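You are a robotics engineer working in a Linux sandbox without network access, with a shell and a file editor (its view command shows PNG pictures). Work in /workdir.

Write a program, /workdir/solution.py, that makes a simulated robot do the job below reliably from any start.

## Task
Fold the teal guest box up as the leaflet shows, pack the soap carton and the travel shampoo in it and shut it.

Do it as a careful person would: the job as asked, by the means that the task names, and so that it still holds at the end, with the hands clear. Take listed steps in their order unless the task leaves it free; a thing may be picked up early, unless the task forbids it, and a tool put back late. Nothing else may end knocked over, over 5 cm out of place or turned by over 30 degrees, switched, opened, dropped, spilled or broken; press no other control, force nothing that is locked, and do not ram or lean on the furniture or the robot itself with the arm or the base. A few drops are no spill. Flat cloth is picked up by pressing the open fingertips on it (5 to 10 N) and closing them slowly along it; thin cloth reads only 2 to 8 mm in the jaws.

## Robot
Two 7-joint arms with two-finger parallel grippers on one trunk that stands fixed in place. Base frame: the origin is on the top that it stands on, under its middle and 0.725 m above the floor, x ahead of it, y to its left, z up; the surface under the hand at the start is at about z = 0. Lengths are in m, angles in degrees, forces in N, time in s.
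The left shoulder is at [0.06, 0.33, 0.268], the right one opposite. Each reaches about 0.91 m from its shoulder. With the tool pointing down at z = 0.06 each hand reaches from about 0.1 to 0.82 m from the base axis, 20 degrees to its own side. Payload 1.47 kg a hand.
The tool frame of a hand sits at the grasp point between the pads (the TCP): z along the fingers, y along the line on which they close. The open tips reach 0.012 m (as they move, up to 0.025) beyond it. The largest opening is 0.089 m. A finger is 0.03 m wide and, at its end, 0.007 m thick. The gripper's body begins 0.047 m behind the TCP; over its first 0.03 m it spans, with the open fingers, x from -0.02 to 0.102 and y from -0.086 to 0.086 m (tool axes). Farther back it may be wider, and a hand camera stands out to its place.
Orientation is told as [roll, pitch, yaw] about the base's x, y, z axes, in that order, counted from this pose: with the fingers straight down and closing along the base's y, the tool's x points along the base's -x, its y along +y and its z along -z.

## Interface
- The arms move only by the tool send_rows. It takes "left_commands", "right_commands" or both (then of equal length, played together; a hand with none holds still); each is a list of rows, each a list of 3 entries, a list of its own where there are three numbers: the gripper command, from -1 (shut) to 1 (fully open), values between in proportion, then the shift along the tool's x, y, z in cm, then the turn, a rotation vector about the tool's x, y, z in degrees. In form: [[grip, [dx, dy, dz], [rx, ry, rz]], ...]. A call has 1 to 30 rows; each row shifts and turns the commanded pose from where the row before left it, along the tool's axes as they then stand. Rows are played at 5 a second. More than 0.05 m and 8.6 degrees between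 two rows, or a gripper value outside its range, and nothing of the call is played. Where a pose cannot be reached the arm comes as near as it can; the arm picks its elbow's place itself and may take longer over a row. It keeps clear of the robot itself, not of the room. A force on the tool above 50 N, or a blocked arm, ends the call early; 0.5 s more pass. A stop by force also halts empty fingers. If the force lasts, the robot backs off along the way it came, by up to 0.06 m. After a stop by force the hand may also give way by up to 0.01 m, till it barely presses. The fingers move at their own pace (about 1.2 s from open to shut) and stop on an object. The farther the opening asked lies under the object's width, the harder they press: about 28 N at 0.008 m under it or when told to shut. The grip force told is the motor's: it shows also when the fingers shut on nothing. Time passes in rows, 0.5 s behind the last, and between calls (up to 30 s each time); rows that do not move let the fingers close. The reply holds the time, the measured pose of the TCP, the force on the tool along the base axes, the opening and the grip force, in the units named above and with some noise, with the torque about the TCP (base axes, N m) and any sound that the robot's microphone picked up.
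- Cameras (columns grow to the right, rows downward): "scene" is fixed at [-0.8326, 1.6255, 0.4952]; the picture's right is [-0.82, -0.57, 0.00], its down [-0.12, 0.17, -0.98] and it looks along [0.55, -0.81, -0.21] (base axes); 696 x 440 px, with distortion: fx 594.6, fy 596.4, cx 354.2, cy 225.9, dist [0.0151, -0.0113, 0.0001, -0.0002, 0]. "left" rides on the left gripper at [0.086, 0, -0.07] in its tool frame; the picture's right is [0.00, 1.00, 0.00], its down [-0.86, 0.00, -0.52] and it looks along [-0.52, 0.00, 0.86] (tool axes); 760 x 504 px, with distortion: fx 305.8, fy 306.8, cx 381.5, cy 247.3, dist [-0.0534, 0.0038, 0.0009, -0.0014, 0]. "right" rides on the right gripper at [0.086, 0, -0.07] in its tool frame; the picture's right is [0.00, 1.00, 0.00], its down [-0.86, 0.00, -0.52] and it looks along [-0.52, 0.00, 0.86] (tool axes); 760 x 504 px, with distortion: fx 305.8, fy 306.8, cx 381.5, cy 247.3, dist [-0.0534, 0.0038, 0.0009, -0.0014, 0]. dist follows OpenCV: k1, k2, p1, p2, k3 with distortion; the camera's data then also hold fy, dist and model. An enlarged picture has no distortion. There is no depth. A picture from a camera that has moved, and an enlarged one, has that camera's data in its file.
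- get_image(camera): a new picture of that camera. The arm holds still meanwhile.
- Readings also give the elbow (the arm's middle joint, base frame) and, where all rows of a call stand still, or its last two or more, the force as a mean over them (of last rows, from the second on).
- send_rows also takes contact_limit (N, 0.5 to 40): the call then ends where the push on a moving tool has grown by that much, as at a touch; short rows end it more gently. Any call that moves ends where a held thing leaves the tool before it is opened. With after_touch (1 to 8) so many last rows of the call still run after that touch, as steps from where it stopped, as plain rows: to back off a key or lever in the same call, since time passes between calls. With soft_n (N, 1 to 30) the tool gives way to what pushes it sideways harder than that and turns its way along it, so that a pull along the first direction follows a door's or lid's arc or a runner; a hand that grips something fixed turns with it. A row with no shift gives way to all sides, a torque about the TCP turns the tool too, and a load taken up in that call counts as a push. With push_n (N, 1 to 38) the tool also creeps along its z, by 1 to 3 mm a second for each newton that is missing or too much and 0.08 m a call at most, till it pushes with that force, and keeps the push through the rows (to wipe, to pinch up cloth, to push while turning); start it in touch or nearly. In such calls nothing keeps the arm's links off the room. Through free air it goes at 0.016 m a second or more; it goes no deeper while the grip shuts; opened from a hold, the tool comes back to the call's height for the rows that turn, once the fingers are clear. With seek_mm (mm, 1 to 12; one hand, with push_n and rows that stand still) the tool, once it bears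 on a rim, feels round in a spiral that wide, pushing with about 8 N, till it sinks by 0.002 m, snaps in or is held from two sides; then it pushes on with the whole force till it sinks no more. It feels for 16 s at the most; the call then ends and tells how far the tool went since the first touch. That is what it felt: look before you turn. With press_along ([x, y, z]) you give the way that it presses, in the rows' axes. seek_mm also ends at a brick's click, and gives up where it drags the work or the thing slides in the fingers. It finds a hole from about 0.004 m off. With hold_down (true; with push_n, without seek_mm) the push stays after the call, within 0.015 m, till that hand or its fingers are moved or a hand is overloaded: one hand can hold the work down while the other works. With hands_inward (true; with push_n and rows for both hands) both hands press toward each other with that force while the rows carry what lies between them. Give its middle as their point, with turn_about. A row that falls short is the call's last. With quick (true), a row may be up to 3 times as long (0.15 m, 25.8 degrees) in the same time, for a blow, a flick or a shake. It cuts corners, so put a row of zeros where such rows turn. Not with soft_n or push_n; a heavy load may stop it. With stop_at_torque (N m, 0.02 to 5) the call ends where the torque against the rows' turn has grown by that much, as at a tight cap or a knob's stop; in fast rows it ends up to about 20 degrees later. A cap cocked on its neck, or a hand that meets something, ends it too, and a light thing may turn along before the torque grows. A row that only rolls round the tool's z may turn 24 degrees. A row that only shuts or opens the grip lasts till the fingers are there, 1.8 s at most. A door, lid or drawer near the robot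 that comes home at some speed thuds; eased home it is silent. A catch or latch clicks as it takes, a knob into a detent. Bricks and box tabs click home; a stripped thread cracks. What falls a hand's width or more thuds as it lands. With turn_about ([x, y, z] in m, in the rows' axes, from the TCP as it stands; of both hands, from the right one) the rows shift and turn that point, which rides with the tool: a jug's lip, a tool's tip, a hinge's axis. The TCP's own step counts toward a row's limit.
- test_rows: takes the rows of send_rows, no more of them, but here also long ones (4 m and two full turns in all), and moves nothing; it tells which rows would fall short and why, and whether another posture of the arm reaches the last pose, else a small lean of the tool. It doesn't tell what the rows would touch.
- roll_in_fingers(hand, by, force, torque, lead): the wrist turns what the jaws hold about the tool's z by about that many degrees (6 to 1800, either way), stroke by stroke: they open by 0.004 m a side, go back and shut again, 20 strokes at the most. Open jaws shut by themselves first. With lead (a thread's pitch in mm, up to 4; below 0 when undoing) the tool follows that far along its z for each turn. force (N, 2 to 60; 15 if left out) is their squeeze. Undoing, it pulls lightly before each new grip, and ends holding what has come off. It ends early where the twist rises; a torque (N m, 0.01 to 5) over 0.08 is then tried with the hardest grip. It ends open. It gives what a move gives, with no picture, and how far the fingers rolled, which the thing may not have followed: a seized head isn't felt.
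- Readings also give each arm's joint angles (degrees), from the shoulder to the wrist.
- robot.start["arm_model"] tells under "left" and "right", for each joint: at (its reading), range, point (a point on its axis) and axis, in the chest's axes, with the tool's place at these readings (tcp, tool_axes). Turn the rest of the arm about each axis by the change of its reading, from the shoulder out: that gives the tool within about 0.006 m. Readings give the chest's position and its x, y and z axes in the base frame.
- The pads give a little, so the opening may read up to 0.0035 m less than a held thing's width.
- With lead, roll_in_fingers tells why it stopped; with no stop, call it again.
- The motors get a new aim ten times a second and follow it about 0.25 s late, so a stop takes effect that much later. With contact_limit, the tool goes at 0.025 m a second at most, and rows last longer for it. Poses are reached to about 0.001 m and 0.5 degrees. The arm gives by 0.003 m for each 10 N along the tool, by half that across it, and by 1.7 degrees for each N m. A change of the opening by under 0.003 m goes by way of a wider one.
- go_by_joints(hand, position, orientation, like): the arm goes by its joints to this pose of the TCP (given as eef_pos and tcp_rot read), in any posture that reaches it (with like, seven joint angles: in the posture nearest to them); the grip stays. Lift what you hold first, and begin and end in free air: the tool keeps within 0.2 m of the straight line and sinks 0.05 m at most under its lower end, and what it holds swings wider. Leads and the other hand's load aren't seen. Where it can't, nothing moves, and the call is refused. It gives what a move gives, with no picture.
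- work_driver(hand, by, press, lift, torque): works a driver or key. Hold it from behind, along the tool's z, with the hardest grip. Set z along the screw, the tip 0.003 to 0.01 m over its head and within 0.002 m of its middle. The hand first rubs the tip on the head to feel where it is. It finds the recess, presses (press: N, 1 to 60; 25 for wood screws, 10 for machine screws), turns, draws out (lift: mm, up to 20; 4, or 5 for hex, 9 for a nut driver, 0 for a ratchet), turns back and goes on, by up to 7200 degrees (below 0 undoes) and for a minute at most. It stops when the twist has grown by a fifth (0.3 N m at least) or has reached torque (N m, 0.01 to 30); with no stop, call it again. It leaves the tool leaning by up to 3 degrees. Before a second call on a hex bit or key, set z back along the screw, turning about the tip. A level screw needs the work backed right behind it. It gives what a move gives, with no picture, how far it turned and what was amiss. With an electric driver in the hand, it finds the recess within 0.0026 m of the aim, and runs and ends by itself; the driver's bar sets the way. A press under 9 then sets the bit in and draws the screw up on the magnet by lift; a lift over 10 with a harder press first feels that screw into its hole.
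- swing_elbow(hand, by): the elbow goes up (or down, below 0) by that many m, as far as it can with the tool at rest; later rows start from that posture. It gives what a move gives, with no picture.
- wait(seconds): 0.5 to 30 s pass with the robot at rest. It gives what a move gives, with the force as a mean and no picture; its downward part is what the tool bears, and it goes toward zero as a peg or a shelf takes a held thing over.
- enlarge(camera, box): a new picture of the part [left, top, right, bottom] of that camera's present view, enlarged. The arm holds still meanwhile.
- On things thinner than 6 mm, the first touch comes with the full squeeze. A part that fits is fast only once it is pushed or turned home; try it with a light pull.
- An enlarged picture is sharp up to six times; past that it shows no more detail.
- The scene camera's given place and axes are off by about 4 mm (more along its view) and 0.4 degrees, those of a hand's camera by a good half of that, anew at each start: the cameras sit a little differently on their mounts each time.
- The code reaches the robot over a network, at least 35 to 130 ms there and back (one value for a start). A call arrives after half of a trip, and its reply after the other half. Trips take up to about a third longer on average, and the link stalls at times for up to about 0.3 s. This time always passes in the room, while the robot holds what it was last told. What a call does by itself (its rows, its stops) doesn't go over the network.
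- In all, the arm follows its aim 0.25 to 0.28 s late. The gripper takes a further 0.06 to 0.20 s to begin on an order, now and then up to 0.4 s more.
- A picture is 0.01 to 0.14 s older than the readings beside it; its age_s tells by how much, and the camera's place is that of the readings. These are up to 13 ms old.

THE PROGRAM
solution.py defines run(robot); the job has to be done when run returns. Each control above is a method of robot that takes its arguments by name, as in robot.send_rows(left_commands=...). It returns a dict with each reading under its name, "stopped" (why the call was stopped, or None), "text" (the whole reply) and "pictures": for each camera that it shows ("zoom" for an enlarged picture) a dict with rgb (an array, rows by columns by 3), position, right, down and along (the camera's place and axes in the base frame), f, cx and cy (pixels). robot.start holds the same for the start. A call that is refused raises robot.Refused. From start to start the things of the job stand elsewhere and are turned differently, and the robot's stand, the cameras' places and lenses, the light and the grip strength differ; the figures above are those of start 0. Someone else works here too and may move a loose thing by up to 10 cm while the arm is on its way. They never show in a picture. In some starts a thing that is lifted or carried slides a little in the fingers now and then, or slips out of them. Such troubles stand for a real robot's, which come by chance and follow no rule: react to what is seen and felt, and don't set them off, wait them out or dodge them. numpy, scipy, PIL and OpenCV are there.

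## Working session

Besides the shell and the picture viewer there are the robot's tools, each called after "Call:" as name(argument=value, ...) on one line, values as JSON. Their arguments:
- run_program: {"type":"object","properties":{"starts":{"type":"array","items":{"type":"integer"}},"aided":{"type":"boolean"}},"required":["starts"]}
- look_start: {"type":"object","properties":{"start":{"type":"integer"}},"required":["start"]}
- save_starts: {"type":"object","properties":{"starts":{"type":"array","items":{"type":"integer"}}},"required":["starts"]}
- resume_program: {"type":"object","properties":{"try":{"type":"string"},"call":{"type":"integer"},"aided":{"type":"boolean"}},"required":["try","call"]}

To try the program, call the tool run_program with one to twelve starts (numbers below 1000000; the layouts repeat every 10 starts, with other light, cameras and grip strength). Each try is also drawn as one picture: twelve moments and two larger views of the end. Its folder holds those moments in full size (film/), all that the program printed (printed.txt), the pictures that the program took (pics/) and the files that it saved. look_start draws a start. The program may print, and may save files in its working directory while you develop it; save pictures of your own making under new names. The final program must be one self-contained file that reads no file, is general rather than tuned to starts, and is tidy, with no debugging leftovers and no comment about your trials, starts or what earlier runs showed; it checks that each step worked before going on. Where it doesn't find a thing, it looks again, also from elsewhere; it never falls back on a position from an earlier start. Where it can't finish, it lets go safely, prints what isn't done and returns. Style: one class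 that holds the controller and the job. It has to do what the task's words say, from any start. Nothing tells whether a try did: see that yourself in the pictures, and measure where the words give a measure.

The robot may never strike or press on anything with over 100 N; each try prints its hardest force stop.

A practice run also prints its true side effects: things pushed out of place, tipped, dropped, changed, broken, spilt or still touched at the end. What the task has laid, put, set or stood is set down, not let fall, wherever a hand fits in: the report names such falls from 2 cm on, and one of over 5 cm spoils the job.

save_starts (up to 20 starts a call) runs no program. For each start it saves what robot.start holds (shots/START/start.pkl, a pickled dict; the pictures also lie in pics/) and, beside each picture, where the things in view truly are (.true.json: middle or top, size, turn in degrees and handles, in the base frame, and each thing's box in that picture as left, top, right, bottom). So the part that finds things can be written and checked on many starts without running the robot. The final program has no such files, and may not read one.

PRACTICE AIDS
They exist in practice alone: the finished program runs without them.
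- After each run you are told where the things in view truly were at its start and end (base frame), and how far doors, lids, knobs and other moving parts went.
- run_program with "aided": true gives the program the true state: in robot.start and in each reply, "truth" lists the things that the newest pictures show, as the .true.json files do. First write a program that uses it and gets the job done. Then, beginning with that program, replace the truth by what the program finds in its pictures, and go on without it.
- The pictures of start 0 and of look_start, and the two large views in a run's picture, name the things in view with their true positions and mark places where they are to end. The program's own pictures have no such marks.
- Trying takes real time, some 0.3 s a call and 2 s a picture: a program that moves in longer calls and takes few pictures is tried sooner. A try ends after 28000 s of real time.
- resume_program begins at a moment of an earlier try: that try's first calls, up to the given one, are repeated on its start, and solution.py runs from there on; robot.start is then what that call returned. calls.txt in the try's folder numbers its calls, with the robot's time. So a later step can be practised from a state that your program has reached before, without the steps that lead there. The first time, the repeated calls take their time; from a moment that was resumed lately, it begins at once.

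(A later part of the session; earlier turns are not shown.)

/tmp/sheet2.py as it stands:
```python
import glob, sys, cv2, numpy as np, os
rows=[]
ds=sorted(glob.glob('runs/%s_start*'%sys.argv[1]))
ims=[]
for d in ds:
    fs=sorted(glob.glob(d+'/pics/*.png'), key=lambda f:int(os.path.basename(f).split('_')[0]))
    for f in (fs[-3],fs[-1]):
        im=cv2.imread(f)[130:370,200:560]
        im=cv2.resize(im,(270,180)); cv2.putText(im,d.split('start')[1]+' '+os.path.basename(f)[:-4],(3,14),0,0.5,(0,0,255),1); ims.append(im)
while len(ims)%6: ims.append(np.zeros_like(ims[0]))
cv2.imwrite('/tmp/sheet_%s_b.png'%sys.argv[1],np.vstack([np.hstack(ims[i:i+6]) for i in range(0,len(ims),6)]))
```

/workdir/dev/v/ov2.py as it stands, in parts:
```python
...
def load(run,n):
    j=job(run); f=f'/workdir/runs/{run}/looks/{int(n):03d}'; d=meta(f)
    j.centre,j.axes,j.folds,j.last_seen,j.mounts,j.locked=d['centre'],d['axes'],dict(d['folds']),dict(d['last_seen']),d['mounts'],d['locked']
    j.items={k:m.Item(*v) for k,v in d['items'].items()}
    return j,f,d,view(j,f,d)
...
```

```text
truly, at the start (base frame, m): teal guest box middle [0.199, 0.208, 0.001], turned 73.0 degrees; soap carton middle [0.16, -0.071, 0.012], turned 161.0 degrees; teal guest box inside top [0.195, 0.209, 0.002], turned 73.0 degrees; travel shampoo middle [0.102, 0.669, 0.011], turned 112.0 degrees; teal guest box left front ear middle [0.246, 0.074, 0.001], turned to -0.0 degrees (shut 90.0, open 0.0); teal guest box front wall middle [0.282, 0.182, 0.001], turned to 0.0 degrees (shut 90.0, open 0.0); teal guest box right front ear middle [0.315, 0.292, 0.001], turned to -0.0 degrees (shut 90.0, open 0.0)
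truly, at the end (base frame, m): teal guest box middle [0.27, 0.119, 0.001], turned 176.0 degrees; teal guest box lid middle [0.27, 0.116, 0.057], turned to 93.9 degrees (shut 90.0, open 0.0); teal guest box back wall middle [0.266, 0.06, 0.03], turned to 88.1 degrees (shut 90.0, open 0.0); teal guest box left wall top middle [0.359, 0.112, 0.059], turned to 88.6 degrees (shut 90.0, open 0.0); teal guest box front wall middle [0.274, 0.178, 0.03], turned to 87.7 degrees (shut 90.0, open 0.0); teal guest box tuck flap middle [0.274, 0.174, 0.029], turned to 85.3 degrees (shut 90.0, open 0.0); teal guest box left back ear middle [0.356, 0.079, 0.029], turned to 89.5 degrees (shut 90.0, open 0.0); teal guest box left lid wing middle [0.352, 0.111, 0.035], turned to 90.3 degrees (shut 90.0, open 0.0); teal guest box left inner wall middle [0.356, 0.113, 0.031], turned to 90.7 degrees (shut 90.0, open 0.0); teal guest box left outer wall middle [0.361, 0.112, 0.03], turned to 89.5 degrees (shut 90.0, open 0.0); teal guest box right wall top middle [0.182, 0.125, 0.059], turned to 89.4 degrees (shut 90.0, open 0.0); teal guest box right inner wall middle [0.184, 0.125, 0.031], turned to 89.9 degrees (shut 90.0, open 0.0); teal guest box right outer wall middle [0.179, 0.125, 0.03], turned to 89.5 degrees (shut 90.0, open 0.0)
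truly, parts that move: teal guest box left front ear turns from 90 (shut) to 0 (open) degrees: -0 at the start, -62.1 to 170.3 on the way, 89.5 at the end; teal guest box front wall turns from 90 (shut) to 0 (open) degrees: 0 at the start, 0 to 158.8 on the way, 87.7 at the end; teal guest box right front ear turns from 90 (shut) to 0 (open) degrees: -0 at the start, -62.1 to 168.7 on the way, 89.5 at the end; teal guest box left inner wall turns from 90 (shut) to 0 (open) degrees: 0 at the start, 0 to 105.7 on the way, 90.7 at the end; teal guest box left wall top turns from 90 (shut) to 0 (open) degrees: 0 at the start, -3.5 to 98.4 on the way, 88.6 at the end; teal guest box left outer wall turns from 90 (shut) to 0 (open) degrees: -0 at the start, -0.1 to 90.5 on the way, 89.5 at the end; teal guest box left back ear turns from 90 (shut) to 0 (open) degrees: 0 at the start, 0 to 162.5 on the way, 89.5 at the end; teal guest box right outer wall turns from 90 (shut) to 0 (open) degrees: -0 at the start, -0 to 90.5 on the way, 89.5 at the end
The box is folded, packed and shut.

start 3042: the program ran to its end; ended at 758 s after 449 calls; force stops 0; side effects: none; picture: runs/056_start3042/film.png
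truly, at the start (base frame, m): teal guest box middle [0.145, 0.098, 0.001], turned 108.0 degrees; soap carton middle [0.165, -0.169, 0.012], turned -92.0 degrees; teal guest box inside top [0.141, 0.097, 0.002], turned 108.0 degrees; travel shampoo middle [0.163, 0.458, 0.011], turned -7.0 degrees; teal guest box left front ear middle [0.262, 0.016, 0.001], turned to -0.0 degrees (shut 90.0, open 0.0); teal guest box front wall middle [0.227, 0.125, 0.001], turned to 0.0 degrees (shut 90.0, open 0.0); teal guest box left inner wall middle [0.201, -0.075, 0.001], turned to 0.0 degrees (shut 90.0, open 0.0); teal guest box left wall top middle [0.191, -0.046, 0.001], turned to -0.0 degrees (shut 90.0, open 0.0); teal guest box left outer wall middle [0.182, -0.016, 0.001], turned to -0.0 degrees (shut 90.0, open 0.0)
truly, at the end (base frame, m): teal guest box middle [0.27, 0.118, 0.001], turned 176.0 degrees; teal guest box lid middle [0.27, 0.114, 0.057], turned to 95.0 degrees (shut 90.0, open 0.0); teal guest box back wall middle [0.266, 0.058, 0.03], turned to 87.0 degrees (shut 90.0, open 0.0); teal guest box left wall top middle [0.359, 0.112, 0.059], turned to 87.6 degrees (shut 90.0, open 0.0); teal guest box front wall middle [0.274, 0.178, 0.03], turned to 87.5 degrees (shut 90.0, open 0.0); teal guest box tuck flap middle [0.274, 0.173, 0.029], turned to 84.1 degrees (shut 90.0, open 0.0); teal guest box left back ear middle [0.356, 0.078, 0.03], turned to 89.5 degrees (shut 90.0, open 0.0); teal guest box left lid wing middle [0.352, 0.11, 0.035], turned to 90.6 degrees (shut 90.0, open 0.0); teal guest box left inner wall middle [0.356, 0.113, 0.031], turned to 91.7 degrees (shut 90.0, open 0.0); teal guest box left outer wall middle [0.361, 0.112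, 0.03], turned to 89.5 degrees (shut 90.0, open 0.0); teal guest box right wall top middle [0.181, 0.124, 0.059], turned to 88.9 degrees (shut 90.0, open 0.0); teal guest box right inner wall middle [0.184, 0.123, 0.031], turned to 90.4 degrees (shut 90.0, open 0.0); teal guest box right outer wall middle [0.179, 0.124, 0.03], turned to 89.5 degrees (shut 90.0, open 0.0)
truly, parts that move: teal guest box left front ear turns from 90 (shut) to 0 (open) degrees: -0 at the start, -65.8 to 166.8 on the way, 89.5 at the end; teal guest box front wall turns from 90 (shut) to 0 (open) degrees: 0 at the start, 0 to 159.8 on the way, 87.5 at the end; teal guest box left inner wall turns from 90 (shut) to 0 (open) degrees: 0 at the start, 0 to 105.2 on the way, 91.7 at the end; teal guest box left wall top turns from 90 (shut) to 0 (open) degrees: -0 at the start, -3.4 to 98.2 on the way, 87.6 at the end; teal guest box left outer wall turns from 90 (shut) to 0 (open) degrees: -0 at the start, -0 to 90.4 on the way, 89.5 at the end; teal guest box left back ear turns from 90 (shut) to 0 (open) degrees: 0 at the start, 0 to 163.6 on the way, 89.5 at the end; teal guest box left lid wing turns from 90 (shut) to 0 (open) degrees: 0 at the start, 0 to 172 on the way, 90.6 at the end; teal guest box back wall turns from 90 (shut) to 0 (open) degrees: -0 at the start, -1.1 to 89.2 on the way, 87 at the end
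The box is folded, packed and shut.

start 3053: the program ran to its end; ended at 818 s after 460 calls; force stops 1, the hardest at 50 N; side effects: none; picture: runs/056_start3053/film.png
truly, at the start (base frame, m): teal guest box middle [0.128, -0.163, 0.001], turned -92.0 degrees; soap carton middle [0.096, 0.171, 0.012], turned 100.0 degrees; teal guest box inside top [0.132, -0.163, 0.002], turned -92.0 degrees; travel shampoo middle [0.166, -0.51, 0.011], turned -158.0 degrees; leaflet middle [0.517, -0.159, 0.133], turned -93.0 degrees; teal guest box left lid wing middle [0.307, -0.066, 0.001], turned to 0.0 degrees (shut 90.0, open 0.0); teal guest box tuck flap middle [0.385, -0.173, 0.001], turned to -0.0 degrees (shut 90.0, open 0.0); teal guest box lid middle [0.301, -0.17, 0.001], turned to -0.0 degrees (shut 90.0, open 0.0); teal guest box left back ear middle [0.218, -0.052, 0.001], turned to 0.0 degrees (shut 90.0, open 0.0); teal guest box back wall middle [0.215, -0.167, 0.001], turned to -0.0 degrees (shut 90.0, open 0.0); teal guest box right lid wing middle [0.299, -0.274, 0.001], turned to 0.0 degrees (shut 90.0, open 0.0); teal guest box left outer wall middle [0.132, -0.043, 0.001], turned to -0.0 degrees (shut 90.0, open 0.0); teal guest box left wall top middle [0.134, -0.012, 0.001], turned to 0.0 degrees (shut 90.0, open 0.0); teal guest box left inner wall middle [0.135, 0.019, 0.001], turned to 0.0 degrees (shut 90.0, open 0.0); teal guest box right back ear middle [0.209, -0.281, 0.001], turned to 0.0 degrees (shut 90.0, open 0.0)
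truly, at the end (base frame, m): teal guest box middle [0.269, -0.117, 0.001], turned 4.0 degrees; teal guest box lid middle [0.268, -0.114, 0.057], turned to 94.0 degrees (shut 90.0, open 0.0); teal guest box back wall middle [0.264, -0.057, 0.03], turned to 88.1 degrees (shut 90.0, open 0.0); teal guest box right wall top middle [0.357, -0.11, 0.059], turned to 89.3 degrees (shut 90.0, open 0.0); teal guest box front wall middle [0.273, -0.176, 0.03], turned to 87.9 degrees (shut 90.0, open 0.0); teal guest box tuck flap middle [0.273, -0.172, 0.029], turned to 85.3 degrees (shut 90.0, open 0.0); teal guest box right back ear middle [0.355, -0.077, 0.029], turned to 89.5 degrees (shut 90.0, open 0.0); teal guest box right lid wing middle [0.351, -0.109, 0.035], turned to 90.5 degrees (shut 90.0, open 0.0); teal guest box right inner wall middle [0.354, -0.11, 0.031], turned to 90.0 degrees (shut 90.0, open 0.0); teal guest box right outer wall middle [0.359, -0.11, 0.03], turned to 89.5 degrees (shut 90.0, open 0.0); teal guest box left wall top middle [0.18, -0.123, 0.059], turned to 89.5 degrees (shut 90.0, open 0.0); teal guest box left lid wing middle [0.186, -0.121, 0.035], turned to 90.8 degrees (shut 90.0, open 0.0); teal guest box left inner wall middle [0.183, -0.123, 0.031], turned to 89.8 degrees (shut 90.0, open 0.0); teal guest box left outer wall middle [0.178, -0.123, 0.03], turned to 89.5 degrees (shut 90.0, open 0.0); leaflet middle [0.517, -0.159, 0.133], turned -93.0 degrees
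truly, parts that move: teal guest box left lid wing turns from 90 (shut) to 0 (open) degrees: 0 at the start, 0 to 172 on the way, 90.8 at the end; teal guest box tuck flap turns from 90 (shut) to 0 (open) degrees: -0 at the start, -2 to 111.5 on the way, 85.3 at the end; teal guest box lid turns from 90 (shut) to 0 (open) degrees: -0 at the start, -48.6 to 94 on the way, 94 at the end; teal guest box left back ear turns from 90 (shut) to 0 (open) degrees: 0 at the start, 0 to 160.4 on the way, 89.5 at the end; teal guest box back wall turns from 90 (shut) to 0 (open) degrees: -0 at the start, -0.5 to 88.9 on the way, 88.1 at the end; teal guest box right lid wing turns from 90 (shut) to 0 (open) degrees: 0 at the start, 0 to 172 on the way, 90.5 at the end; teal guest box left outer wall turns from 90 (shut) to 0 (open) degrees: -0 at the start, -0.1 to 90.7 on the way, 89.5 at the end; teal guest box left wall top turns from 90 (shut) to 0 (open) degrees: 0 at the start, -3.5 to 100.6 on the way, 89.5 at the end
The box is folded, packed and shut.

start 3064: the program ran to its end; ended at 722 s after 405 calls; force stops 0; side effects: none; picture: runs/056_start3064/film.png
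truly, at the start (base frame, m): teal guest box middle [0.18, 0.03, 0.001], turned 27.0 degrees; soap carton middle [0.208, 0.438, 0.012], turned -126.0 degrees; teal guest box inside top [0.178, 0.033, 0.002], turned 27.0 degrees; teal guest box right front ear middle [0.32, 0.004, 0.001], turned to -0.0 degrees (shut 90.0, open 0.0); teal guest box right wall top middle [0.315, 0.098, 0.001], turned to 0.0 degrees (shut 90.0, open 0.0); teal guest box right inner wall middle [0.342, 0.111, 0.001], turned to 0.0 degrees (shut 90.0, open 0.0); teal guest box right outer wall middle [0.287, 0.084, 0.001], turned to -0.0 degrees (shut 90.0, open 0.0); teal guest box front wall middle [0.219, -0.048, 0.001], turned to 0.0 degrees (shut 90.0, open 0.0); teal guest box right back ear middle [0.243, 0.158, 0.001], turned to 0.0 degrees (shut 90.0, open 0.0); leaflet middle [0.454, 0.299, 0.133], turned -80.0 degrees; teal guest box left front ear middle [0.116, -0.098, 0.001], turned to -0.0 degrees (shut 90.0, open 0.0); teal guest box back wall middle [0.14, 0.108, 0.001], turned to -0.0 degrees (shut 90.0, open 0.0)
truly, at the end (base frame, m): teal guest box middle [0.269, 0.115, 0.001], turned 176.0 degrees; teal guest box lid middle [0.269, 0.112, 0.057], turned to 94.5 degrees (shut 90.0, open 0.0); teal guest box back wall middle [0.265, 0.056, 0.03], turned to 87.6 degrees (shut 90.0, open 0.0); teal guest box left wall top middle [0.358, 0.11, 0.059], turned to 87.7 degrees (shut 90.0, open 0.0); leaflet middle [0.454, 0.299, 0.133], turned -80.0 degrees; teal guest box front wall middle [0.273, 0.175, 0.03], turned to 87.4 degrees (shut 90.0, open 0.0); teal guest box tuck flap middle [0.273, 0.17, 0.029], turned to 84.7 degrees (shut 90.0, open 0.0); teal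 guest box left back ear middle [0.355, 0.076, 0.03], turned to 89.5 degrees (shut 90.0, open 0.0); teal guest box left lid wing middle [0.351, 0.108, 0.035], turned to 91.0 degrees (shut 90.0, open 0.0); teal guest box left inner wall middle [0.355, 0.11, 0.031], turned to 91.5 degrees (shut 90.0, open 0.0); teal guest box left outer wall middle [0.36, 0.109, 0.03], turned to 89.5 degrees (shut 90.0, open 0.0); teal guest box right wall top middle [0.18, 0.121, 0.059], turned to 86.9 degrees (shut 90.0, open 0.0); teal guest box right lid wing middle [0.187, 0.119, 0.035], turned to 90.5 degrees (shut 90.0, open 0.0); teal guest box right inner wall middle [0.183, 0.121, 0.031], turned to 92.4 degrees (shut 90.0, open 0.0); teal guest box right outer wall middle [0.178, 0.122, 0.03], turned to 89.5 degrees (shut 90.0, open 0.0)
truly, parts that move: teal guest box right front ear turns from 90 (shut) to 0 (open) degrees: -0 at the start, -13.3 to 169.4 on the way, 89.5 at the end; teal guest box right wall top turns from 90 (shut) to 0 (open) degrees: 0 at the start, -3.5 to 97.6 on the way, 86.9 at the end; teal guest box right inner wall turns from 90 (shut) to 0 (open) degrees: 0 at the start, 0 to 105.7 on the way, 92.4 at the end; teal guest box right outer wall turns from 90 (shut) to 0 (open) degrees: -0 at the start, -0.1 to 90.9 on the way, 89.5 at the end; teal guest box front wall turns from 90 (shut) to 0 (open) degrees: 0 at the start, 0 to 155.9 on the way, 87.4 at the end; teal guest box right back ear turns from 90 (shut) to 0 (open) degrees: 0 at the start, 0 to 162.5 on the way, 89.5 at the end; teal guest box left front ear turns from 90 (shut) to 0 (open) degrees: -0 at the start, -26.4 to 170.8 on the way, 89.5 at the end; teal guest box back wall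 turns from 90 (shut) to 0 (open) degrees: -0 at the start, -0.1 to 88.9 on the way, 87.6 at the end
Looking again: the shampoo has slipped from the fingers.
The box is folded, packed and shut.

start 3075: the program ran to its end; ended at 733 s after 411 calls; force stops 0; side effects: none; picture: runs/056_start3075/film.png
truly, at the start (base frame, m): teal guest box middle [0.153, -0.119, 0.001], turned -97.0 degrees; soap carton middle [0.199, -0.556, 0.012], turned -81.0 degrees; teal guest box inside top [0.157, -0.12, 0.002], turned -97.0 degrees; travel shampoo middle [0.109, 0.173, 0.011], turned 95.0 degrees; teal guest box left lid wing middle [0.341, -0.039, 0.001], turned to 0.0 degrees (shut 90.0, open 0.0); teal guest box tuck flap middle [0.408, -0.153, 0.001], turned to -0.0 degrees (shut 90.0, open 0.0); teal guest box lid middle [0.325, -0.142, 0.001], turned to -0.0 degrees (shut 90.0, open 0.0); teal guest box left back ear middle [0.253, -0.017, 0.001], turned to 0.0 degrees (shut 90.0, open 0.0); teal guest box back wall middle [0.24, -0.131, 0.001], turned to -0.0 degrees (shut 90.0, open 0.0); teal guest box right lid wing middle [0.314, -0.246, 0.001], turned to 0.0 degrees (shut 90.0, open 0.0); teal guest box left wall top middle [0.172, 0.031, 0.001], turned to 0.0 degrees (shut 90.0, open 0.0); teal guest box left inner wall middle [0.176, 0.061, 0.001], turned to 0.0 degrees (shut 90.0, open 0.0); teal guest box left outer wall middle [0.168, 0.0, 0.001], turned to -0.0 degrees (shut 90.0, open 0.0); teal guest box right back ear middle [0.223, -0.244, 0.001], turned to 0.0 degrees (shut 90.0, open 0.0)
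truly, at the end (base frame, m): teal guest box middle [0.269, -0.112, 0.001], turned 3.0 degrees; teal guest box lid middle [0.269, -0.108, 0.057], turned to 93.9 degrees (shut 90.0, open 0.0); teal guest box back wall middle [0.266, -0.052, 0.03], turned to 87.6 degrees (shut 90.0, open 0.0); teal guest box right wall top middle [0.358, -0.107, 0.059], turned to 88.1 degrees (shut 90.0, open 0.0); teal guest box front wall middle [0.272, -0.171, 0.03], turned to 87.4 degrees (shut 90.0, open 0.0); teal guest box tuck flap middle [0.272, -0.167, 0.03], turned to 85.2 degrees (shut 90.0, open 0.0); teal guest box right back ear middle [0.356, -0.073, 0.03], turned to 89.5 degrees (shut 90.0, open 0.0); teal guest box right lid wing middle [0.352, -0.105, 0.036], turned to 89.5 degrees (shut 90.0, open 0.0); teal guest box right inner wall middle [0.355, -0.107, 0.031], turned to 91.2 degrees (shut 90.0, open 0.0); teal guest box left wall top middle [0.181, -0.116, 0.059], turned to 88.9 degrees (shut 90.0, open 0.0); teal guest box right outer wall middle [0.36, -0.107, 0.03], turned to 89.5 degrees (shut 90.0, open 0.0); teal guest box left inner wall middle [0.184, -0.116, 0.031], turned to 90.4 degrees (shut 90.0, open 0.0); teal guest box left outer wall middle [0.178, -0.116, 0.03], turned to 89.5 degrees (shut 90.0, open 0.0)
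truly, parts that move: teal guest box left lid wing turns from 90 (shut) to 0 (open) degrees: 0 at the start, 0 to 172 on the way, 90 at the end; teal guest box tuck flap turns from 90 (shut) to 0 (open) degrees: -0 at the start, -1.3 to 107.3 on the way, 85.2 at the end; teal guest box lid turns from 90 (shut) to 0 (open) degrees: -0 at the start, -49 to 93.9 on the way, 93.9 at the end; teal guest box left back ear turns from 90 (shut) to 0 (open) degrees: 0 at the start, 0 to 160.9 on the way, 89.5 at the end; teal guest box back wall turns from 90 (shut) to 0 (open) degrees: -0 at the start, -0.2 to 88.9 on the way, 87.6 at the end; teal guest box right lid wing turns from 90 (shut) to 0 (open) degrees: 0 at the start, 0 to 172 on the way, 89.5 at the end; teal guest box left wall top turns from 90 (shut) to 0 (open) degrees: 0 at the start, -3.5 to 99.4 on the way, 88.9 at the end; teal guest box left inner wall turns from 90 (shut) to 0 (open) degrees: 0 at the start, -0.9 to 106.5 on the way, 90.4 at the end
The box is folded, packed and shut.

start 3086: the program ran to its end; ended at 742 s after 415 calls; force stops 2, the hardest at 50 N; side effects: none; picture: runs/056_start3086/film.png
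truly, at the start (base frame, m): teal guest box middle [0.191, -0.068, 0.001], turned 137.0 degrees; teal guest box inside top [0.188, -0.071, 0.002], turned 137.0 degrees; travel shampoo middle [0.064, -0.527, 0.011], turned 125.0 degrees; leaflet middle [0.515, -0.14, 0.133], turned -94.0 degrees; teal guest box left front ear middle [0.333, -0.082, 0.001], turned to -0.0 degrees (shut 90.0, open 0.0); teal guest box left inner wall middle [0.325, -0.192, 0.001], turned to 0.0 degrees (shut 90.0, open 0.0); teal guest box left wall top middle [0.302, -0.171, 0.001], turned to 0.0 degrees (shut 90.0, open 0.0); teal guest box left outer wall middle [0.279, -0.15, 0.001], turned to -0.0 degrees (shut 90.0, open 0.0); teal guest box front wall middle [0.25, -0.004, 0.001], turned to 0.0 degrees (shut 90.0, open 0.0); teal guest box left back ear middle [0.216, -0.209, 0.001], turned to 0.0 degrees (shut 90.0, open 0.0); teal guest box right front ear middle [0.165, 0.072, 0.001], turned to -0.0 degrees (shut 90.0, open 0.0); teal guest box back wall middle [0.131, -0.133, 0.001], turned to -0.0 degrees (shut 90.0, open 0.0); teal guest box right outer wall middle [0.102, 0.013, 0.001], turned to -0.0 degrees (shut 90.0, open 0.0); teal guest box left lid wing middle [0.148, -0.268, 0.001], turned to 0.0 degrees (shut 90.0, open 0.0)
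truly, at the end (base frame, m): teal guest box middle [0.271, -0.113, 0.001], turned 5.0 degrees; teal guest box lid middle [0.271, -0.11, 0.057], turned to 94.5 degrees (shut 90.0, open 0.0); teal guest box back wall middle [0.266, -0.054, 0.03], turned to 87.5 degrees (shut 90.0, open 0.0); teal guest box right wall top middle [0.359, -0.106, 0.059], turned to 88.1 degrees (shut 90.0, open 0.0); teal guest box front wall middle [0.276, -0.172, 0.03], turned to 89.4 degrees (shut 90.0, open 0.0); teal guest box tuck flap middle [0.275, -0.168, 0.029], turned to 84.7 degrees (shut 90.0, open 0.0); teal guest box right back ear middle [0.356, -0.072, 0.03], turned to 89.5 degrees (shut 90.0, open 0.0); teal guest box right lid wing middle [0.353, -0.104, 0.035], turned to 90.5 degrees (shut 90.0, open 0.0); teal guest box right inner wall middle [0.356, -0.106, 0.031], turned to 91.2 degrees (shut 90.0, open 0.0); teal guest box left wall top middle [0.182, -0.12, 0.059], turned to 88.8 degrees (shut 90.0, open 0.0); teal guest box right outer wall middle [0.362, -0.106, 0.03], turned to 89.5 degrees (shut 90.0, open 0.0); teal guest box left lid wing middle [0.189, -0.117, 0.035], turned to 91.6 degrees (shut 90.0, open 0.0); teal guest box left inner wall middle [0.185, -0.12, 0.031], turned to 90.4 degrees (shut 90.0, open 0.0); teal guest box left outer wall middle [0.18, -0.121, 0.03], turned to 89.5 degrees (shut 90.0, open 0.0); leaflet middle [0.515, -0.14, 0.133], turned -94.0 degrees
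truly, parts that move: teal guest box left front ear turns from 90 (shut) to 0 (open) degrees: -0 at the start, -73.3 to 170.5 on the way, 89.5 at the end; teal guest box left inner wall turns from 90 (shut) to 0 (open) degrees: 0 at the start, 0 to 106.7 on the way, 90.4 at the end; teal guest box left wall top turns from 90 (shut) to 0 (open) degrees: 0 at the start, -3.4 to 98.7 on the way, 88.8 at the end; teal guest box left outer wall turns from 90 (shut) to 0 (open) degrees: -0 at the start, -0.1 to 91.4 on the way, 89.5 at the end; teal guest box front wall turns from 90 (shut) to 0 (open) degrees: 0 at the start, 0 to 163.5 on the way, 89.4 at the end; teal guest box left back ear turns from 90 (shut) to 0 (open) degrees: 0 at the start, 0 to 163.3 on the way, 89.5 at the end; teal guest box right front ear turns from 90 (shut) to 0 (open) degrees: -0 at the start, -73.3 to 172 on the way, 89.5 at the end; teal guest box back wall turns from 90 (shut) to 0 (open) degrees: -0 at the start, -0 to 89 on the way, 87.5 at the end
The box is folded, packed and shut.

start 3097: the program ran to its end; ended at 692 s after 376 calls; force stops 1, the hardest at 50 N; side effects: none; picture: runs/056_start3097/film.png
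truly, at the start (base frame, m): teal guest box middle [0.161, -0.031, 0.001], turned 97.0 degrees; soap carton middle [0.205, -0.251, 0.014], turned 101.0 degrees; travel shampoo middle [0.242, 0.413, 0.011], turned 156.0 degrees; teal guest box left front ear middle [0.26, -0.134, 0.001], turned to -0.0 degrees (shut 90.0, open 0.0); teal guest box left inner wall middle [0.182, -0.212, 0.001], turned to -0.0 degrees (shut 90.0, open 0.0); teal guest box front wall middle [0.248, -0.021, 0.001], turned to 0.0 degrees (shut 90.0, open 0.0); teal guest box left wall top middle [0.178, -0.181, 0.001], turned to -0.0 degrees (shut 90.0, open 0.0); teal guest box left outer wall middle [0.175, -0.15, 0.001], turned to 0.0 degrees (shut 90.0, open 0.0); teal guest box right front ear middle [0.233, 0.093, 0.001], turned to -0.0 degrees (shut 90.0, open 0.0); teal guest box right inner wall middle [0.14, 0.15, 0.001], turned to -0.0 degrees (shut 90.0, open 0.0); teal guest box left back ear middle [0.089, -0.154, 0.001], turned to -0.0 degrees (shut 90.0, open 0.0); teal guest box right outer wall middle [0.147, 0.088, 0.001], turned to -0.0 degrees (shut 90.0, open 0.0); teal guest box back wall middle [0.074, -0.041, 0.001], turned to -0.0 degrees (shut 90.0, open 0.0)
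truly, at the end (base frame, m): teal guest box middle [0.267, -0.117, 0.001], turned 5.0 degrees; teal guest box lid middle [0.267, -0.114, 0.057], turned to 93.6 degrees (shut 90.0, open 0.0); teal guest box back wall middle [0.263, -0.058, 0.03], turned to 88.5 degrees (shut 90.0, open 0.0); teal guest box right wall top middle [0.356, -0.11, 0.059], turned to 88.5 degrees (shut 90.0, open 0.0); teal guest box front wall middle [0.272, -0.177, 0.03], turned to 87.8 degrees (shut 90.0, open 0.0); teal guest box tuck flap middle [0.272, -0.172, 0.029], turned to 85.7 degrees (shut 90.0, open 0.0); teal guest box right back ear middle [0.353, -0.077, 0.029], turned to 89.5 degrees (shut 90.0, open 0.0); teal guest box right lid wing middle [0.349, -0.109, 0.035], turned to 90.5 degrees (shut 90.0, open 0.0); teal guest box right inner wall middle [0.353, -0.11, 0.031], turned to 90.8 degrees (shut 90.0, open 0.0); teal guest box right outer wall middle [0.358, -0.11, 0.03], turned to 89.5 degrees (shut 90.0, open 0.0); teal guest box left wall top middle [0.179, -0.124, 0.059], turned to 89.4 degrees (shut 90.0, open 0.0); teal guest box left inner wall middle [0.182, -0.124, 0.031], turned to 89.9 degrees (shut 90.0, open 0.0); teal guest box left outer wall middle [0.177, -0.124, 0.03], turned to 89.5 degrees (shut 90.0, open 0.0)
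truly, parts that move: teal guest box left front ear turns from 90 (shut) to 0 (open) degrees: -0 at the start, -72.7 to 166.7 on the way, 89.5 at the end; teal guest box left inner wall turns from 90 (shut) to 0 (open) degrees: -0 at the start, -0 to 106.3 on the way, 89.9 at the end; teal guest box front wall turns from 90 (shut) to 0 (open) degrees: 0 at the start, 0 to 162.4 on the way, 87.8 at the end; teal guest box left wall top turns from 90 (shut) to 0 (open) degrees: -0 at the start, -3.6 to 98.6 on the way, 89.4 at the end; teal guest box left outer wall turns from 90 (shut) to 0 (open) degrees: 0 at the start, -0.1 to 90.5 on the way, 89.5 at the end; teal guest box right front ear turns from 90 (shut) to 0 (open) degrees: -0 at the start, -72.7 to 171.9 on the way, 89.5 at the end; teal guest box right inner wall turns from 90 (shut) to 0 (open) degrees: -0 at the start, -0 to 98.8 on the way, 90.8 at the end; teal guest box left back ear turns from 90 (shut) to 0 (open) degrees: -0 at the start, -0 to 162.5 on the way, 89.5 at the end
The box is folded, packed and shut.

start 3108: the program ran to its end; ended at 770 s after 445 calls; force stops 0; side effects: none; picture: runs/056_start3108/film.png
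truly, at the start (base frame, m): teal guest box middle [0.112, -0.145, 0.001], turned -95.0 degrees; soap carton middle [0.235, 0.243, 0.012], turned -8.0 degrees; teal guest box inside top [0.116, -0.146, 0.002], turned -95.0 degrees; travel shampoo middle [0.197, -0.367, 0.011], turned 52.0 degrees; leaflet middle [0.514, -0.021, 0.133], turned -83.0 degrees; teal guest box tuck flap middle [0.368, -0.169, 0.001], turned to -0.0 degrees (shut 90.0, open 0.0); teal guest box left lid wing middle [0.296, -0.057, 0.001], turned to 0.0 degrees (shut 90.0, open 0.0); teal guest box lid middle [0.285, -0.161, 0.001], turned to -0.0 degrees (shut 90.0, open 0.0); teal guest box left back ear middle [0.208, -0.039, 0.001], turned to 0.0 degrees (shut 90.0, open 0.0); teal guest box right lid wing middle [0.277, -0.265, 0.001], turned to 0.0 degrees (shut 90.0, open 0.0); teal guest box back wall middle [0.199, -0.153, 0.001], turned to -0.0 degrees (shut 90.0, open 0.0); teal guest box left outer wall middle [0.123, -0.026, 0.001], turned to -0.0 degrees (shut 90.0, open 0.0); teal guest box left wall top middle [0.125, 0.006, 0.001], turned to 0.0 degrees (shut 90.0, open 0.0); teal guest box right back ear middle [0.187, -0.267, 0.001], turned to 0.0 degrees (shut 90.0, open 0.0); teal guest box left inner wall middle [0.128, 0.036, 0.001], turned to 0.0 degrees (shut 90.0, open 0.0)
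truly, at the end (base frame, m): teal guest box middle [0.269, -0.112, 0.001], turned 4.0 degrees; teal guest box lid middle [0.268, -0.108, 0.057], turned to 94.7 degrees (shut 90.0, open 0.0); teal guest box back wall middle [0.264, -0.052, 0.03], turned to 87.3 degrees (shut 90.0, open 0.0); teal guest box right wall top middle [0.357, -0.106, 0.059], turned to 88.3 degrees (shut 90.0, open 0.0); teal guest box front wall middle [0.273, -0.172, 0.03], turned to 87.6 degrees (shut 90.0, open 0.0); teal guest box right back ear middle [0.355, -0.072, 0.03], turned to 89.5 degrees (shut 90.0, open 0.0); teal guest box tuck flap middle [0.273, -0.167, 0.029], turned to 84.4 degrees (shut 90.0, open 0.0); teal guest box right lid wing middle [0.351, -0.104, 0.035], turned to 90.1 degrees (shut 90.0, open 0.0); teal guest box right inner wall middle [0.354, -0.106, 0.031], turned to 90.9 degrees (shut 90.0, open 0.0); teal guest box right outer wall middle [0.359, -0.106, 0.03], turned to 89.5 degrees (shut 90.0, open 0.0); teal guest box left wall top middle [0.18, -0.118, 0.059], turned to 88.7 degrees (shut 90.0, open 0.0); teal guest box left inner wall middle [0.183, -0.118, 0.031], turned to 90.6 degrees (shut 90.0, open 0.0); teal guest box left outer wall middle [0.178, -0.119, 0.03], turned to 89.5 degrees (shut 90.0, open 0.0); leaflet middle [0.514, -0.021, 0.133], turned -83.0 degrees
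truly, parts that move: teal guest box tuck flap turns from 90 (shut) to 0 (open) degrees: -0 at the start, -1.3 to 106.9 on the way, 84.4 at the end; teal guest box left lid wing turns from 90 (shut) to 0 (open) degrees: 0 at the start, 0 to 172 on the way, 90.4 at the end; teal guest box lid turns from 90 (shut) to 0 (open) degrees: -0 at the start, -49.5 to 94.7 on the way, 94.7 at the end; teal guest box left back ear turns from 90 (shut) to 0 (open) degrees: 0 at the start, 0 to 163.1 on the way, 89.5 at the end; teal guest box right lid wing turns from 90 (shut) to 0 (open) degrees: 0 at the start, 0 to 172 on the way, 90.1 at the end; teal guest box back wall turns from 90 (shut) to 0 (open) degrees: -0 at the start, -0.3 to 88.8 on the way, 87.3 at the end; teal guest box left outer wall turns from 90 (shut) to 0 (open) degrees: -0 at the start, -0 to 91.3 on the way, 89.5 at the end; teal guest box left wall top turns from 90 (shut) to 0 (open) degrees: 0 at the start, -3.4 to 101.3 on the way, 88.7 at the end
The box is folded, packed and shut.

start 3119: the program ran to its end; ended at 764 s after 422 calls; force stops 0; side effects: none; picture: runs/056_start3119/film.png
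truly, at the start (base frame, m): teal guest box middle [0.213, 0.253, 0.001], turned 62.0 degrees; soap carton middle [0.031, -0.117, 0.012], turned -87.0 degrees; teal guest box inside top [0.21, 0.255, 0.002], turned 62.0 degrees; travel shampoo middle [0.007, 0.611, 0.011], turned 127.0 degrees; teal guest box left front ear middle [0.235, 0.112, 0.001], turned to -0.0 degrees (shut 90.0, open 0.0); teal guest box front wall middle [0.29, 0.212, 0.001], turned to 0.0 degrees (shut 90.0, open 0.0); teal guest box right front ear middle [0.343, 0.313, 0.001], turned to -0.0 degrees (shut 90.0, open 0.0); teal guest box left outer wall middle [0.157, 0.148, 0.001], turned to -0.0 degrees (shut 90.0, open 0.0); teal guest box left wall top middle [0.142, 0.12, 0.001], turned to 0.0 degrees (shut 90.0, open 0.0); teal guest box left inner wall middle [0.127, 0.093, 0.001], turned to 0.0 degrees (shut 90.0, open 0.0); teal guest box right lid wing middle [0.108, 0.428, 0.001], turned to 0.0 degrees (shut 90.0, open 0.0); teal guest box right back ear middle [0.192, 0.395, 0.001], turned to 0.0 degrees (shut 90.0, open 0.0); teal guest box right inner wall middle [0.299, 0.414, 0.001], turned to 0.0 degrees (shut 90.0, open 0.0)
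truly, at the end (base frame, m): teal guest box middle [0.271, 0.114, 0.001], turned 176.0 degrees; teal guest box lid middle [0.271, 0.109, 0.057], turned to 95.4 degrees (shut 90.0, open 0.0); teal guest box back wall middle [0.267, 0.054, 0.03], turned to 86.6 degrees (shut 90.0, open 0.0); teal guest box left wall top middle [0.359, 0.108, 0.059], turned to 87.6 degrees (shut 90.0, open 0.0); teal guest box front wall middle [0.275, 0.173, 0.03], turned to 89.3 degrees (shut 90.0, open 0.0); teal guest box tuck flap middle [0.275, 0.168, 0.029], turned to 83.7 degrees (shut 90.0, open 0.0); teal guest box left back ear middle [0.357, 0.074, 0.03], turned to 89.5 degrees (shut 90.0, open 0.0); teal guest box left lid wing middle [0.352, 0.105, 0.035], turned to 91.6 degrees (shut 90.0, open 0.0); teal guest box left inner wall middle [0.357, 0.108, 0.031], turned to 91.7 degrees (shut 90.0, open 0.0); teal guest box right wall top middle [0.182, 0.12, 0.059], turned to 88.8 degrees (shut 90.0, open 0.0); teal guest box left outer wall middle [0.362, 0.108, 0.03], turned to 89.5 degrees (shut 90.0, open 0.0); teal guest box right inner wall middle [0.185, 0.12, 0.031], turned to 90.5 degrees (shut 90.0, open 0.0); teal guest box right outer wall middle [0.18, 0.12, 0.03], turned to 89.5 degrees (shut 90.0, open 0.0)
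truly, parts that move: teal guest box left front ear turns from 90 (shut) to 0 (open) degrees: -0 at the start, -66.1 to 168.6 on the way, 89.5 at the end; teal guest box front wall turns from 90 (shut) to 0 (open) degrees: 0 at the start, 0 to 159.9 on the way, 89.3 at the end; teal guest box right front ear turns from 90 (shut) to 0 (open) degrees: -0 at the start, -66.1 to 168.6 on the way, 89.5 at the end; teal guest box left outer wall turns from 90 (shut) to 0 (open) degrees: -0 at the start, -0 to 90.8 on the way, 89.5 at the end; teal guest box left wall top turns from 90 (shut) to 0 (open) degrees: 0 at the start, -3.5 to 97.7 on the way, 87.6 at the end; teal guest box left inner wall turns from 90 (shut) to 0 (open) degrees: 0 at the start, 0 to 104.2 on the way, 91.7 at the end; teal guest box right lid wing turns from 90 (shut) to 0 (open) degrees: 0 at the start, -0.8 to 172 on the way, 90.1 at the end; teal guest box right back ear turns from 90 (shut) to 0 (open) degrees: 0 at the start, 0 to 162.2 on the way, 89.5 at the end
The box is folded, packed and shut.
```

```bash
cd /workdir; cmp solution.py dev/sol_final_056.txt && echo final; python3 /tmp/sheet2.py 056
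```

```text
final
```

View /tmp/sheet_056_b.png

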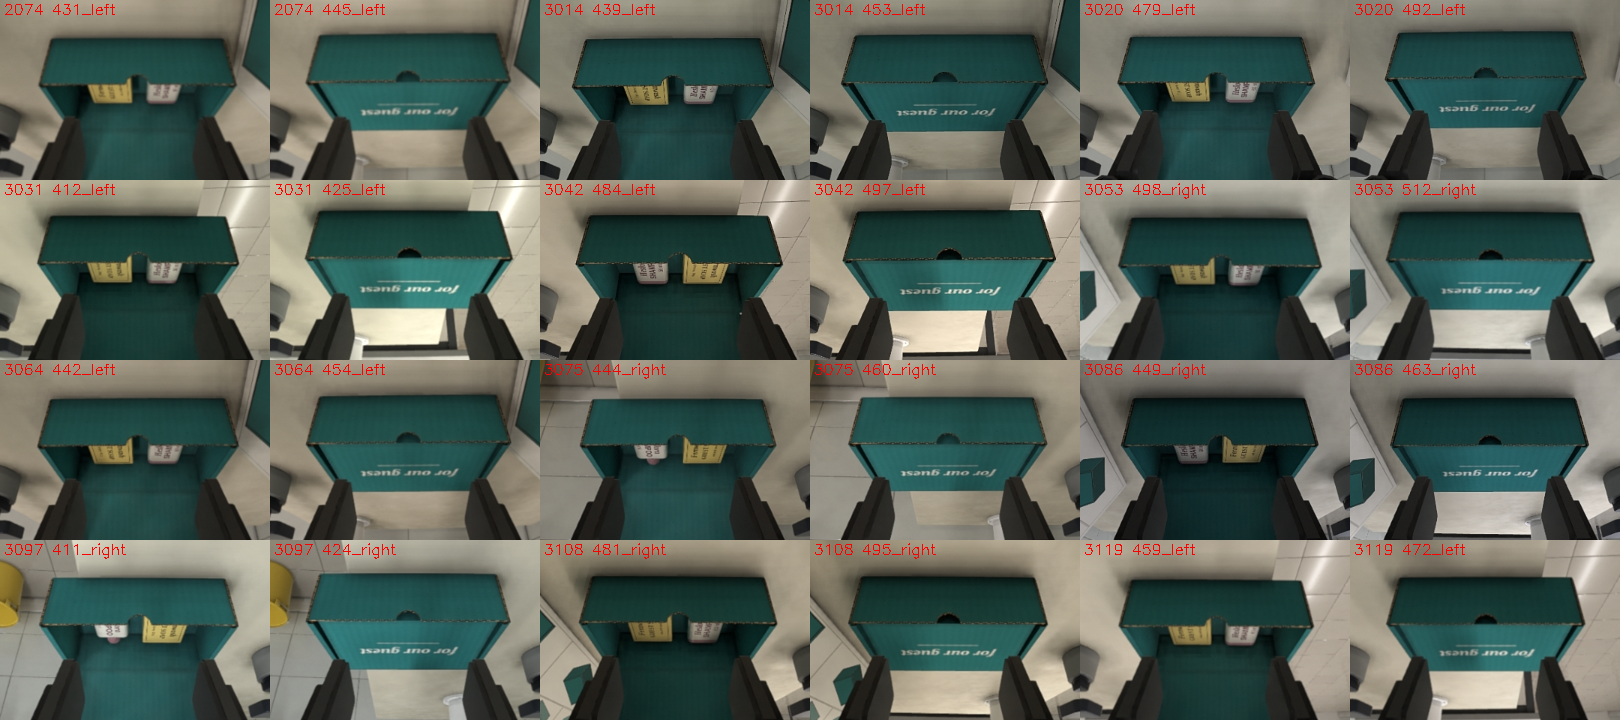

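Call:
resume_program(try="052_start2074", call=32, aided=false)

```text
start 2074: the program ran to its end; ended at 886 s after 550 calls; force stops 0; side effects: none; picture: runs/057_start2074/film.png
truly, at the start (base frame, m): teal guest box middle [0.18, 0.03, 0.001], turned 27.0 degrees; soap carton middle [0.208, 0.438, 0.012], turned -126.0 degrees; teal guest box inside top [0.178, 0.033, 0.002], turned 27.0 degrees; teal guest box right front ear middle [0.32, 0.004, 0.001], turned to -0.0 degrees (shut 90.0, open 0.0); teal guest box right inner wall middle [0.342, 0.111, 0.001], turned to 0.0 degrees (shut 90.0, open 0.0); teal guest box right wall top middle [0.315, 0.098, 0.001], turned to 0.0 degrees (shut 90.0, open 0.0); teal guest box right outer wall middle [0.287, 0.084, 0.001], turned to -0.0 degrees (shut 90.0, open 0.0); leaflet middle [0.454, 0.299, 0.133], turned -80.0 degrees; teal guest box front wall middle [0.219, -0.048, 0.001], turned to 0.0 degrees (shut 90.0, open 0.0); teal guest box right back ear middle [0.243, 0.158, 0.001], turned to 0.0 degrees (shut 90.0, open 0.0)
truly, at the end (base frame, m): teal guest box middle [0.287, 0.029, 0.001], turned 94.0 degrees; soap carton middle [0.252, 0.416, 0.028], turned -130.0 degrees; teal guest box inside top [0.283, 0.029, 0.002], turned 94.0 degrees; travel shampoo middle [0.278, 0.355, 0.011], turned -92.0 degrees; teal guest box right wall top middle [0.281, 0.118, 0.059], turned to 87.1 degrees (shut 90.0, open 0.0); teal guest box left lid wing middle [0.195, -0.082, 0.103], turned to 0.3 degrees (shut 90.0, open 0.0); teal guest box right lid wing middle [0.18, 0.126, 0.103], turned to 0.3 degrees (shut 90.0, open 0.0); teal guest box left wall top middle [0.293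, -0.059, 0.059], turned to 88.5 degrees (shut 90.0, open 0.0); leaflet middle [0.454, 0.299, 0.133], turned -80.0 degrees; teal guest box right front ear middle [0.316, 0.12, 0.031], turned to 89.5 degrees (shut 90.0, open 0.0); teal guest box tuck flap middle [0.133, 0.018, 0.163], turned to -1.3 degrees (shut 90.0, open 0.0); teal guest box right inner wall middle [0.281, 0.115, 0.031], turned to 92.2 degrees (shut 90.0, open 0.0); teal guest box right outer wall middle [0.281, 0.12, 0.03], turned to 89.5 degrees (shut 90.0, open 0.0); teal guest box lid middle [0.189, 0.022, 0.102], turned to -40.5 degrees (shut 90.0, open 0.0); teal guest box left front ear middle [0.329, -0.057, 0.031], turned to 89.5 degrees (shut 90.0, open 0.0); teal guest box left outer wall middle [0.293, -0.062, 0.03], turned to 89.5 degrees (shut 90.0, open 0.0)
truly, parts that move: teal guest box right front ear turns from 90 (shut) to 0 (open) degrees: -0 at the start, -12.7 to 171.3 on the way, 89.5 at the end; teal guest box right inner wall turns from 90 (shut) to 0 (open) degrees: 0 at the start, 0 to 115.3 on the way, 92.2 at the end; teal guest box right wall top turns from 90 (shut) to 0 (open) degrees: 0 at the start, -3.8 to 90.2 on the way, 87.1 at the end; teal guest box right outer wall turns from 90 (shut) to 0 (open) degrees: -0 at the start, -0.1 to 90.5 on the way, 89.5 at the end; teal guest box front wall turns from 90 (shut) to 0 (open) degrees: 0 at the start, -0.1 to 155.3 on the way, 84.6 at the end; teal guest box right back ear turns from 90 (shut) to 0 (open) degrees: 0 at the start, 0 to 162.7 on the way, 89.5 at the end; teal guest box left front ear turns from 90 (shut) to 0 (open) degrees: -0 at the start, -26.6 to 169.6 on the way, 89.5 at the end; teal guest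 box left outer wall turns from 90 (shut) to 0 (open) degrees: -0 at the start, -0.1 to 92.3 on the way, 89.5 at the end
Looking again: a finger came down on the soap.
Looking again: the soap is not where it was.
Looking again: the soap is not where it was.
Looking again: the soap is not where it was.
Looking again: a finger came down on the soap.
Looking again: a finger came down on the soap.
Looking again: the soap is not where it was.
Looking again: a finger came down on the soap.
Stopped: the soap is nowhere to be seen. Not done: pack the soap and the shampoo; crease the lid's flaps; shut the lid.
```

```bash
cd /workdir; cmp solution.py dev/sol_final_056.txt && echo final; python3 - <<'EOF'
import pickle,glob,cv2,os,json,numpy as np
for s in list(range(10))+[104,114,124,404]:
    f=f'shots/{s}/start.pkl'
    if os.path.exists(f):
        p=pickle.load(open(f,'rb')); print(s,np.round(p['left_eef_pos'],2),np.round(p['right_eef_pos'],2),end=' | ')
print()
d='runs/057_start2074/pics/'
fs=sorted(glob.glob(d+'*_left.png'),key=lambda f:int(os.path.basename(f).split('_')[0]))
fs=[f for f in fs if json.load(open(f[:-3]+'json'))['position'][1]>0.28 and json.load(open(f[:-3]+'json'))['position'][2]<0.24]
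print([os.path.basename(f)[:3] for f in fs])
fs=(fs[:1]+fs[-9:])[:8]; ims=[]
for f in fs:
    im=cv2.resize(cv2.imread(f),(304,202)); cv2.putText(im,os.path.basename(f)[:-4],(3,14),0,0.5,(0,0,255),1); ims.append(im)
while len(ims)<8: ims.append(np.zeros_like(ims[0]))
cv2.imwrite('/tmp/sheet_057.png',np.vstack([np.hstack(ims[:4]),np.hstack(ims[4:])]))
EOF
```

```text
final
0 [0.07 0.73 0.29] [0.46 0.06 0.26] | 1 [0.07 0.73 0.34] [0.46 0.08 0.27] | 2 [0.07 0.73 0.34] [0.46 0.08 0.23] | 3 [ 0.46 -0.08  0.3 ] [ 0.07 -0.73  0.34] | 4 [0.12 0.73 0.32] [ 0.46 -0.06  0.24] | 5 [ 0.39 -0.03  0.31] [ 0.07 -0.73  0.34] | 6 [ 0.46 -0.03  0.33] [ 0.07 -0.73  0.33] | 7 [0.34 0.19 0.34] [ 0.36 -0.14  0.33] | 8 [ 0.39 -0.06  0.28] [ 0.07 -0.73  0.34] | 9 [0.19 0.71 0.25] [0.45 0.09 0.24] | 114 [0.12 0.73 0.28] [0.54 0.02 0.25] | 124 [0.12 0.73 0.3 ] [ 0.5  -0.04  0.27] | 404 [0.12 0.73 0.24] [0.5  0.02 0.3 ] | 
['279', '303', '447', '458', '465', '485', '505', '524', '547', '572', '591', '614']
```

View /tmp/sheet_057.png

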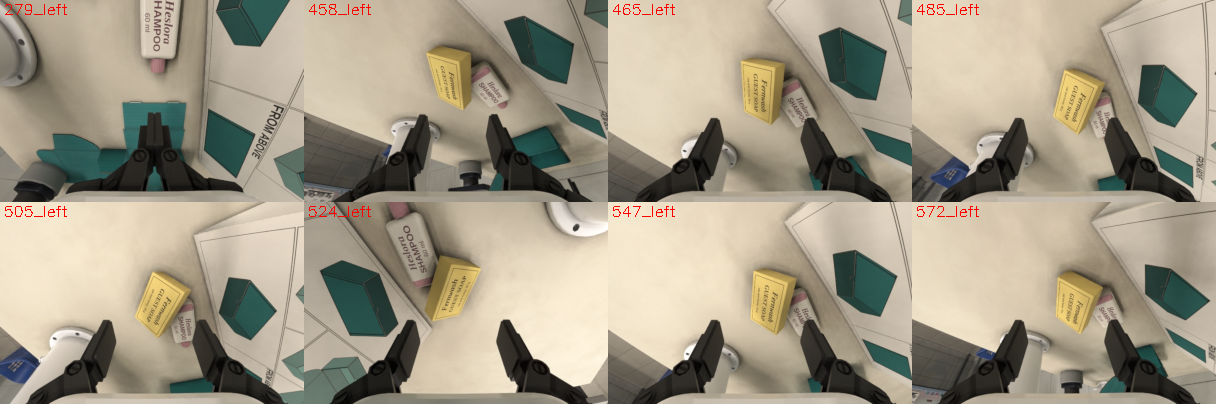

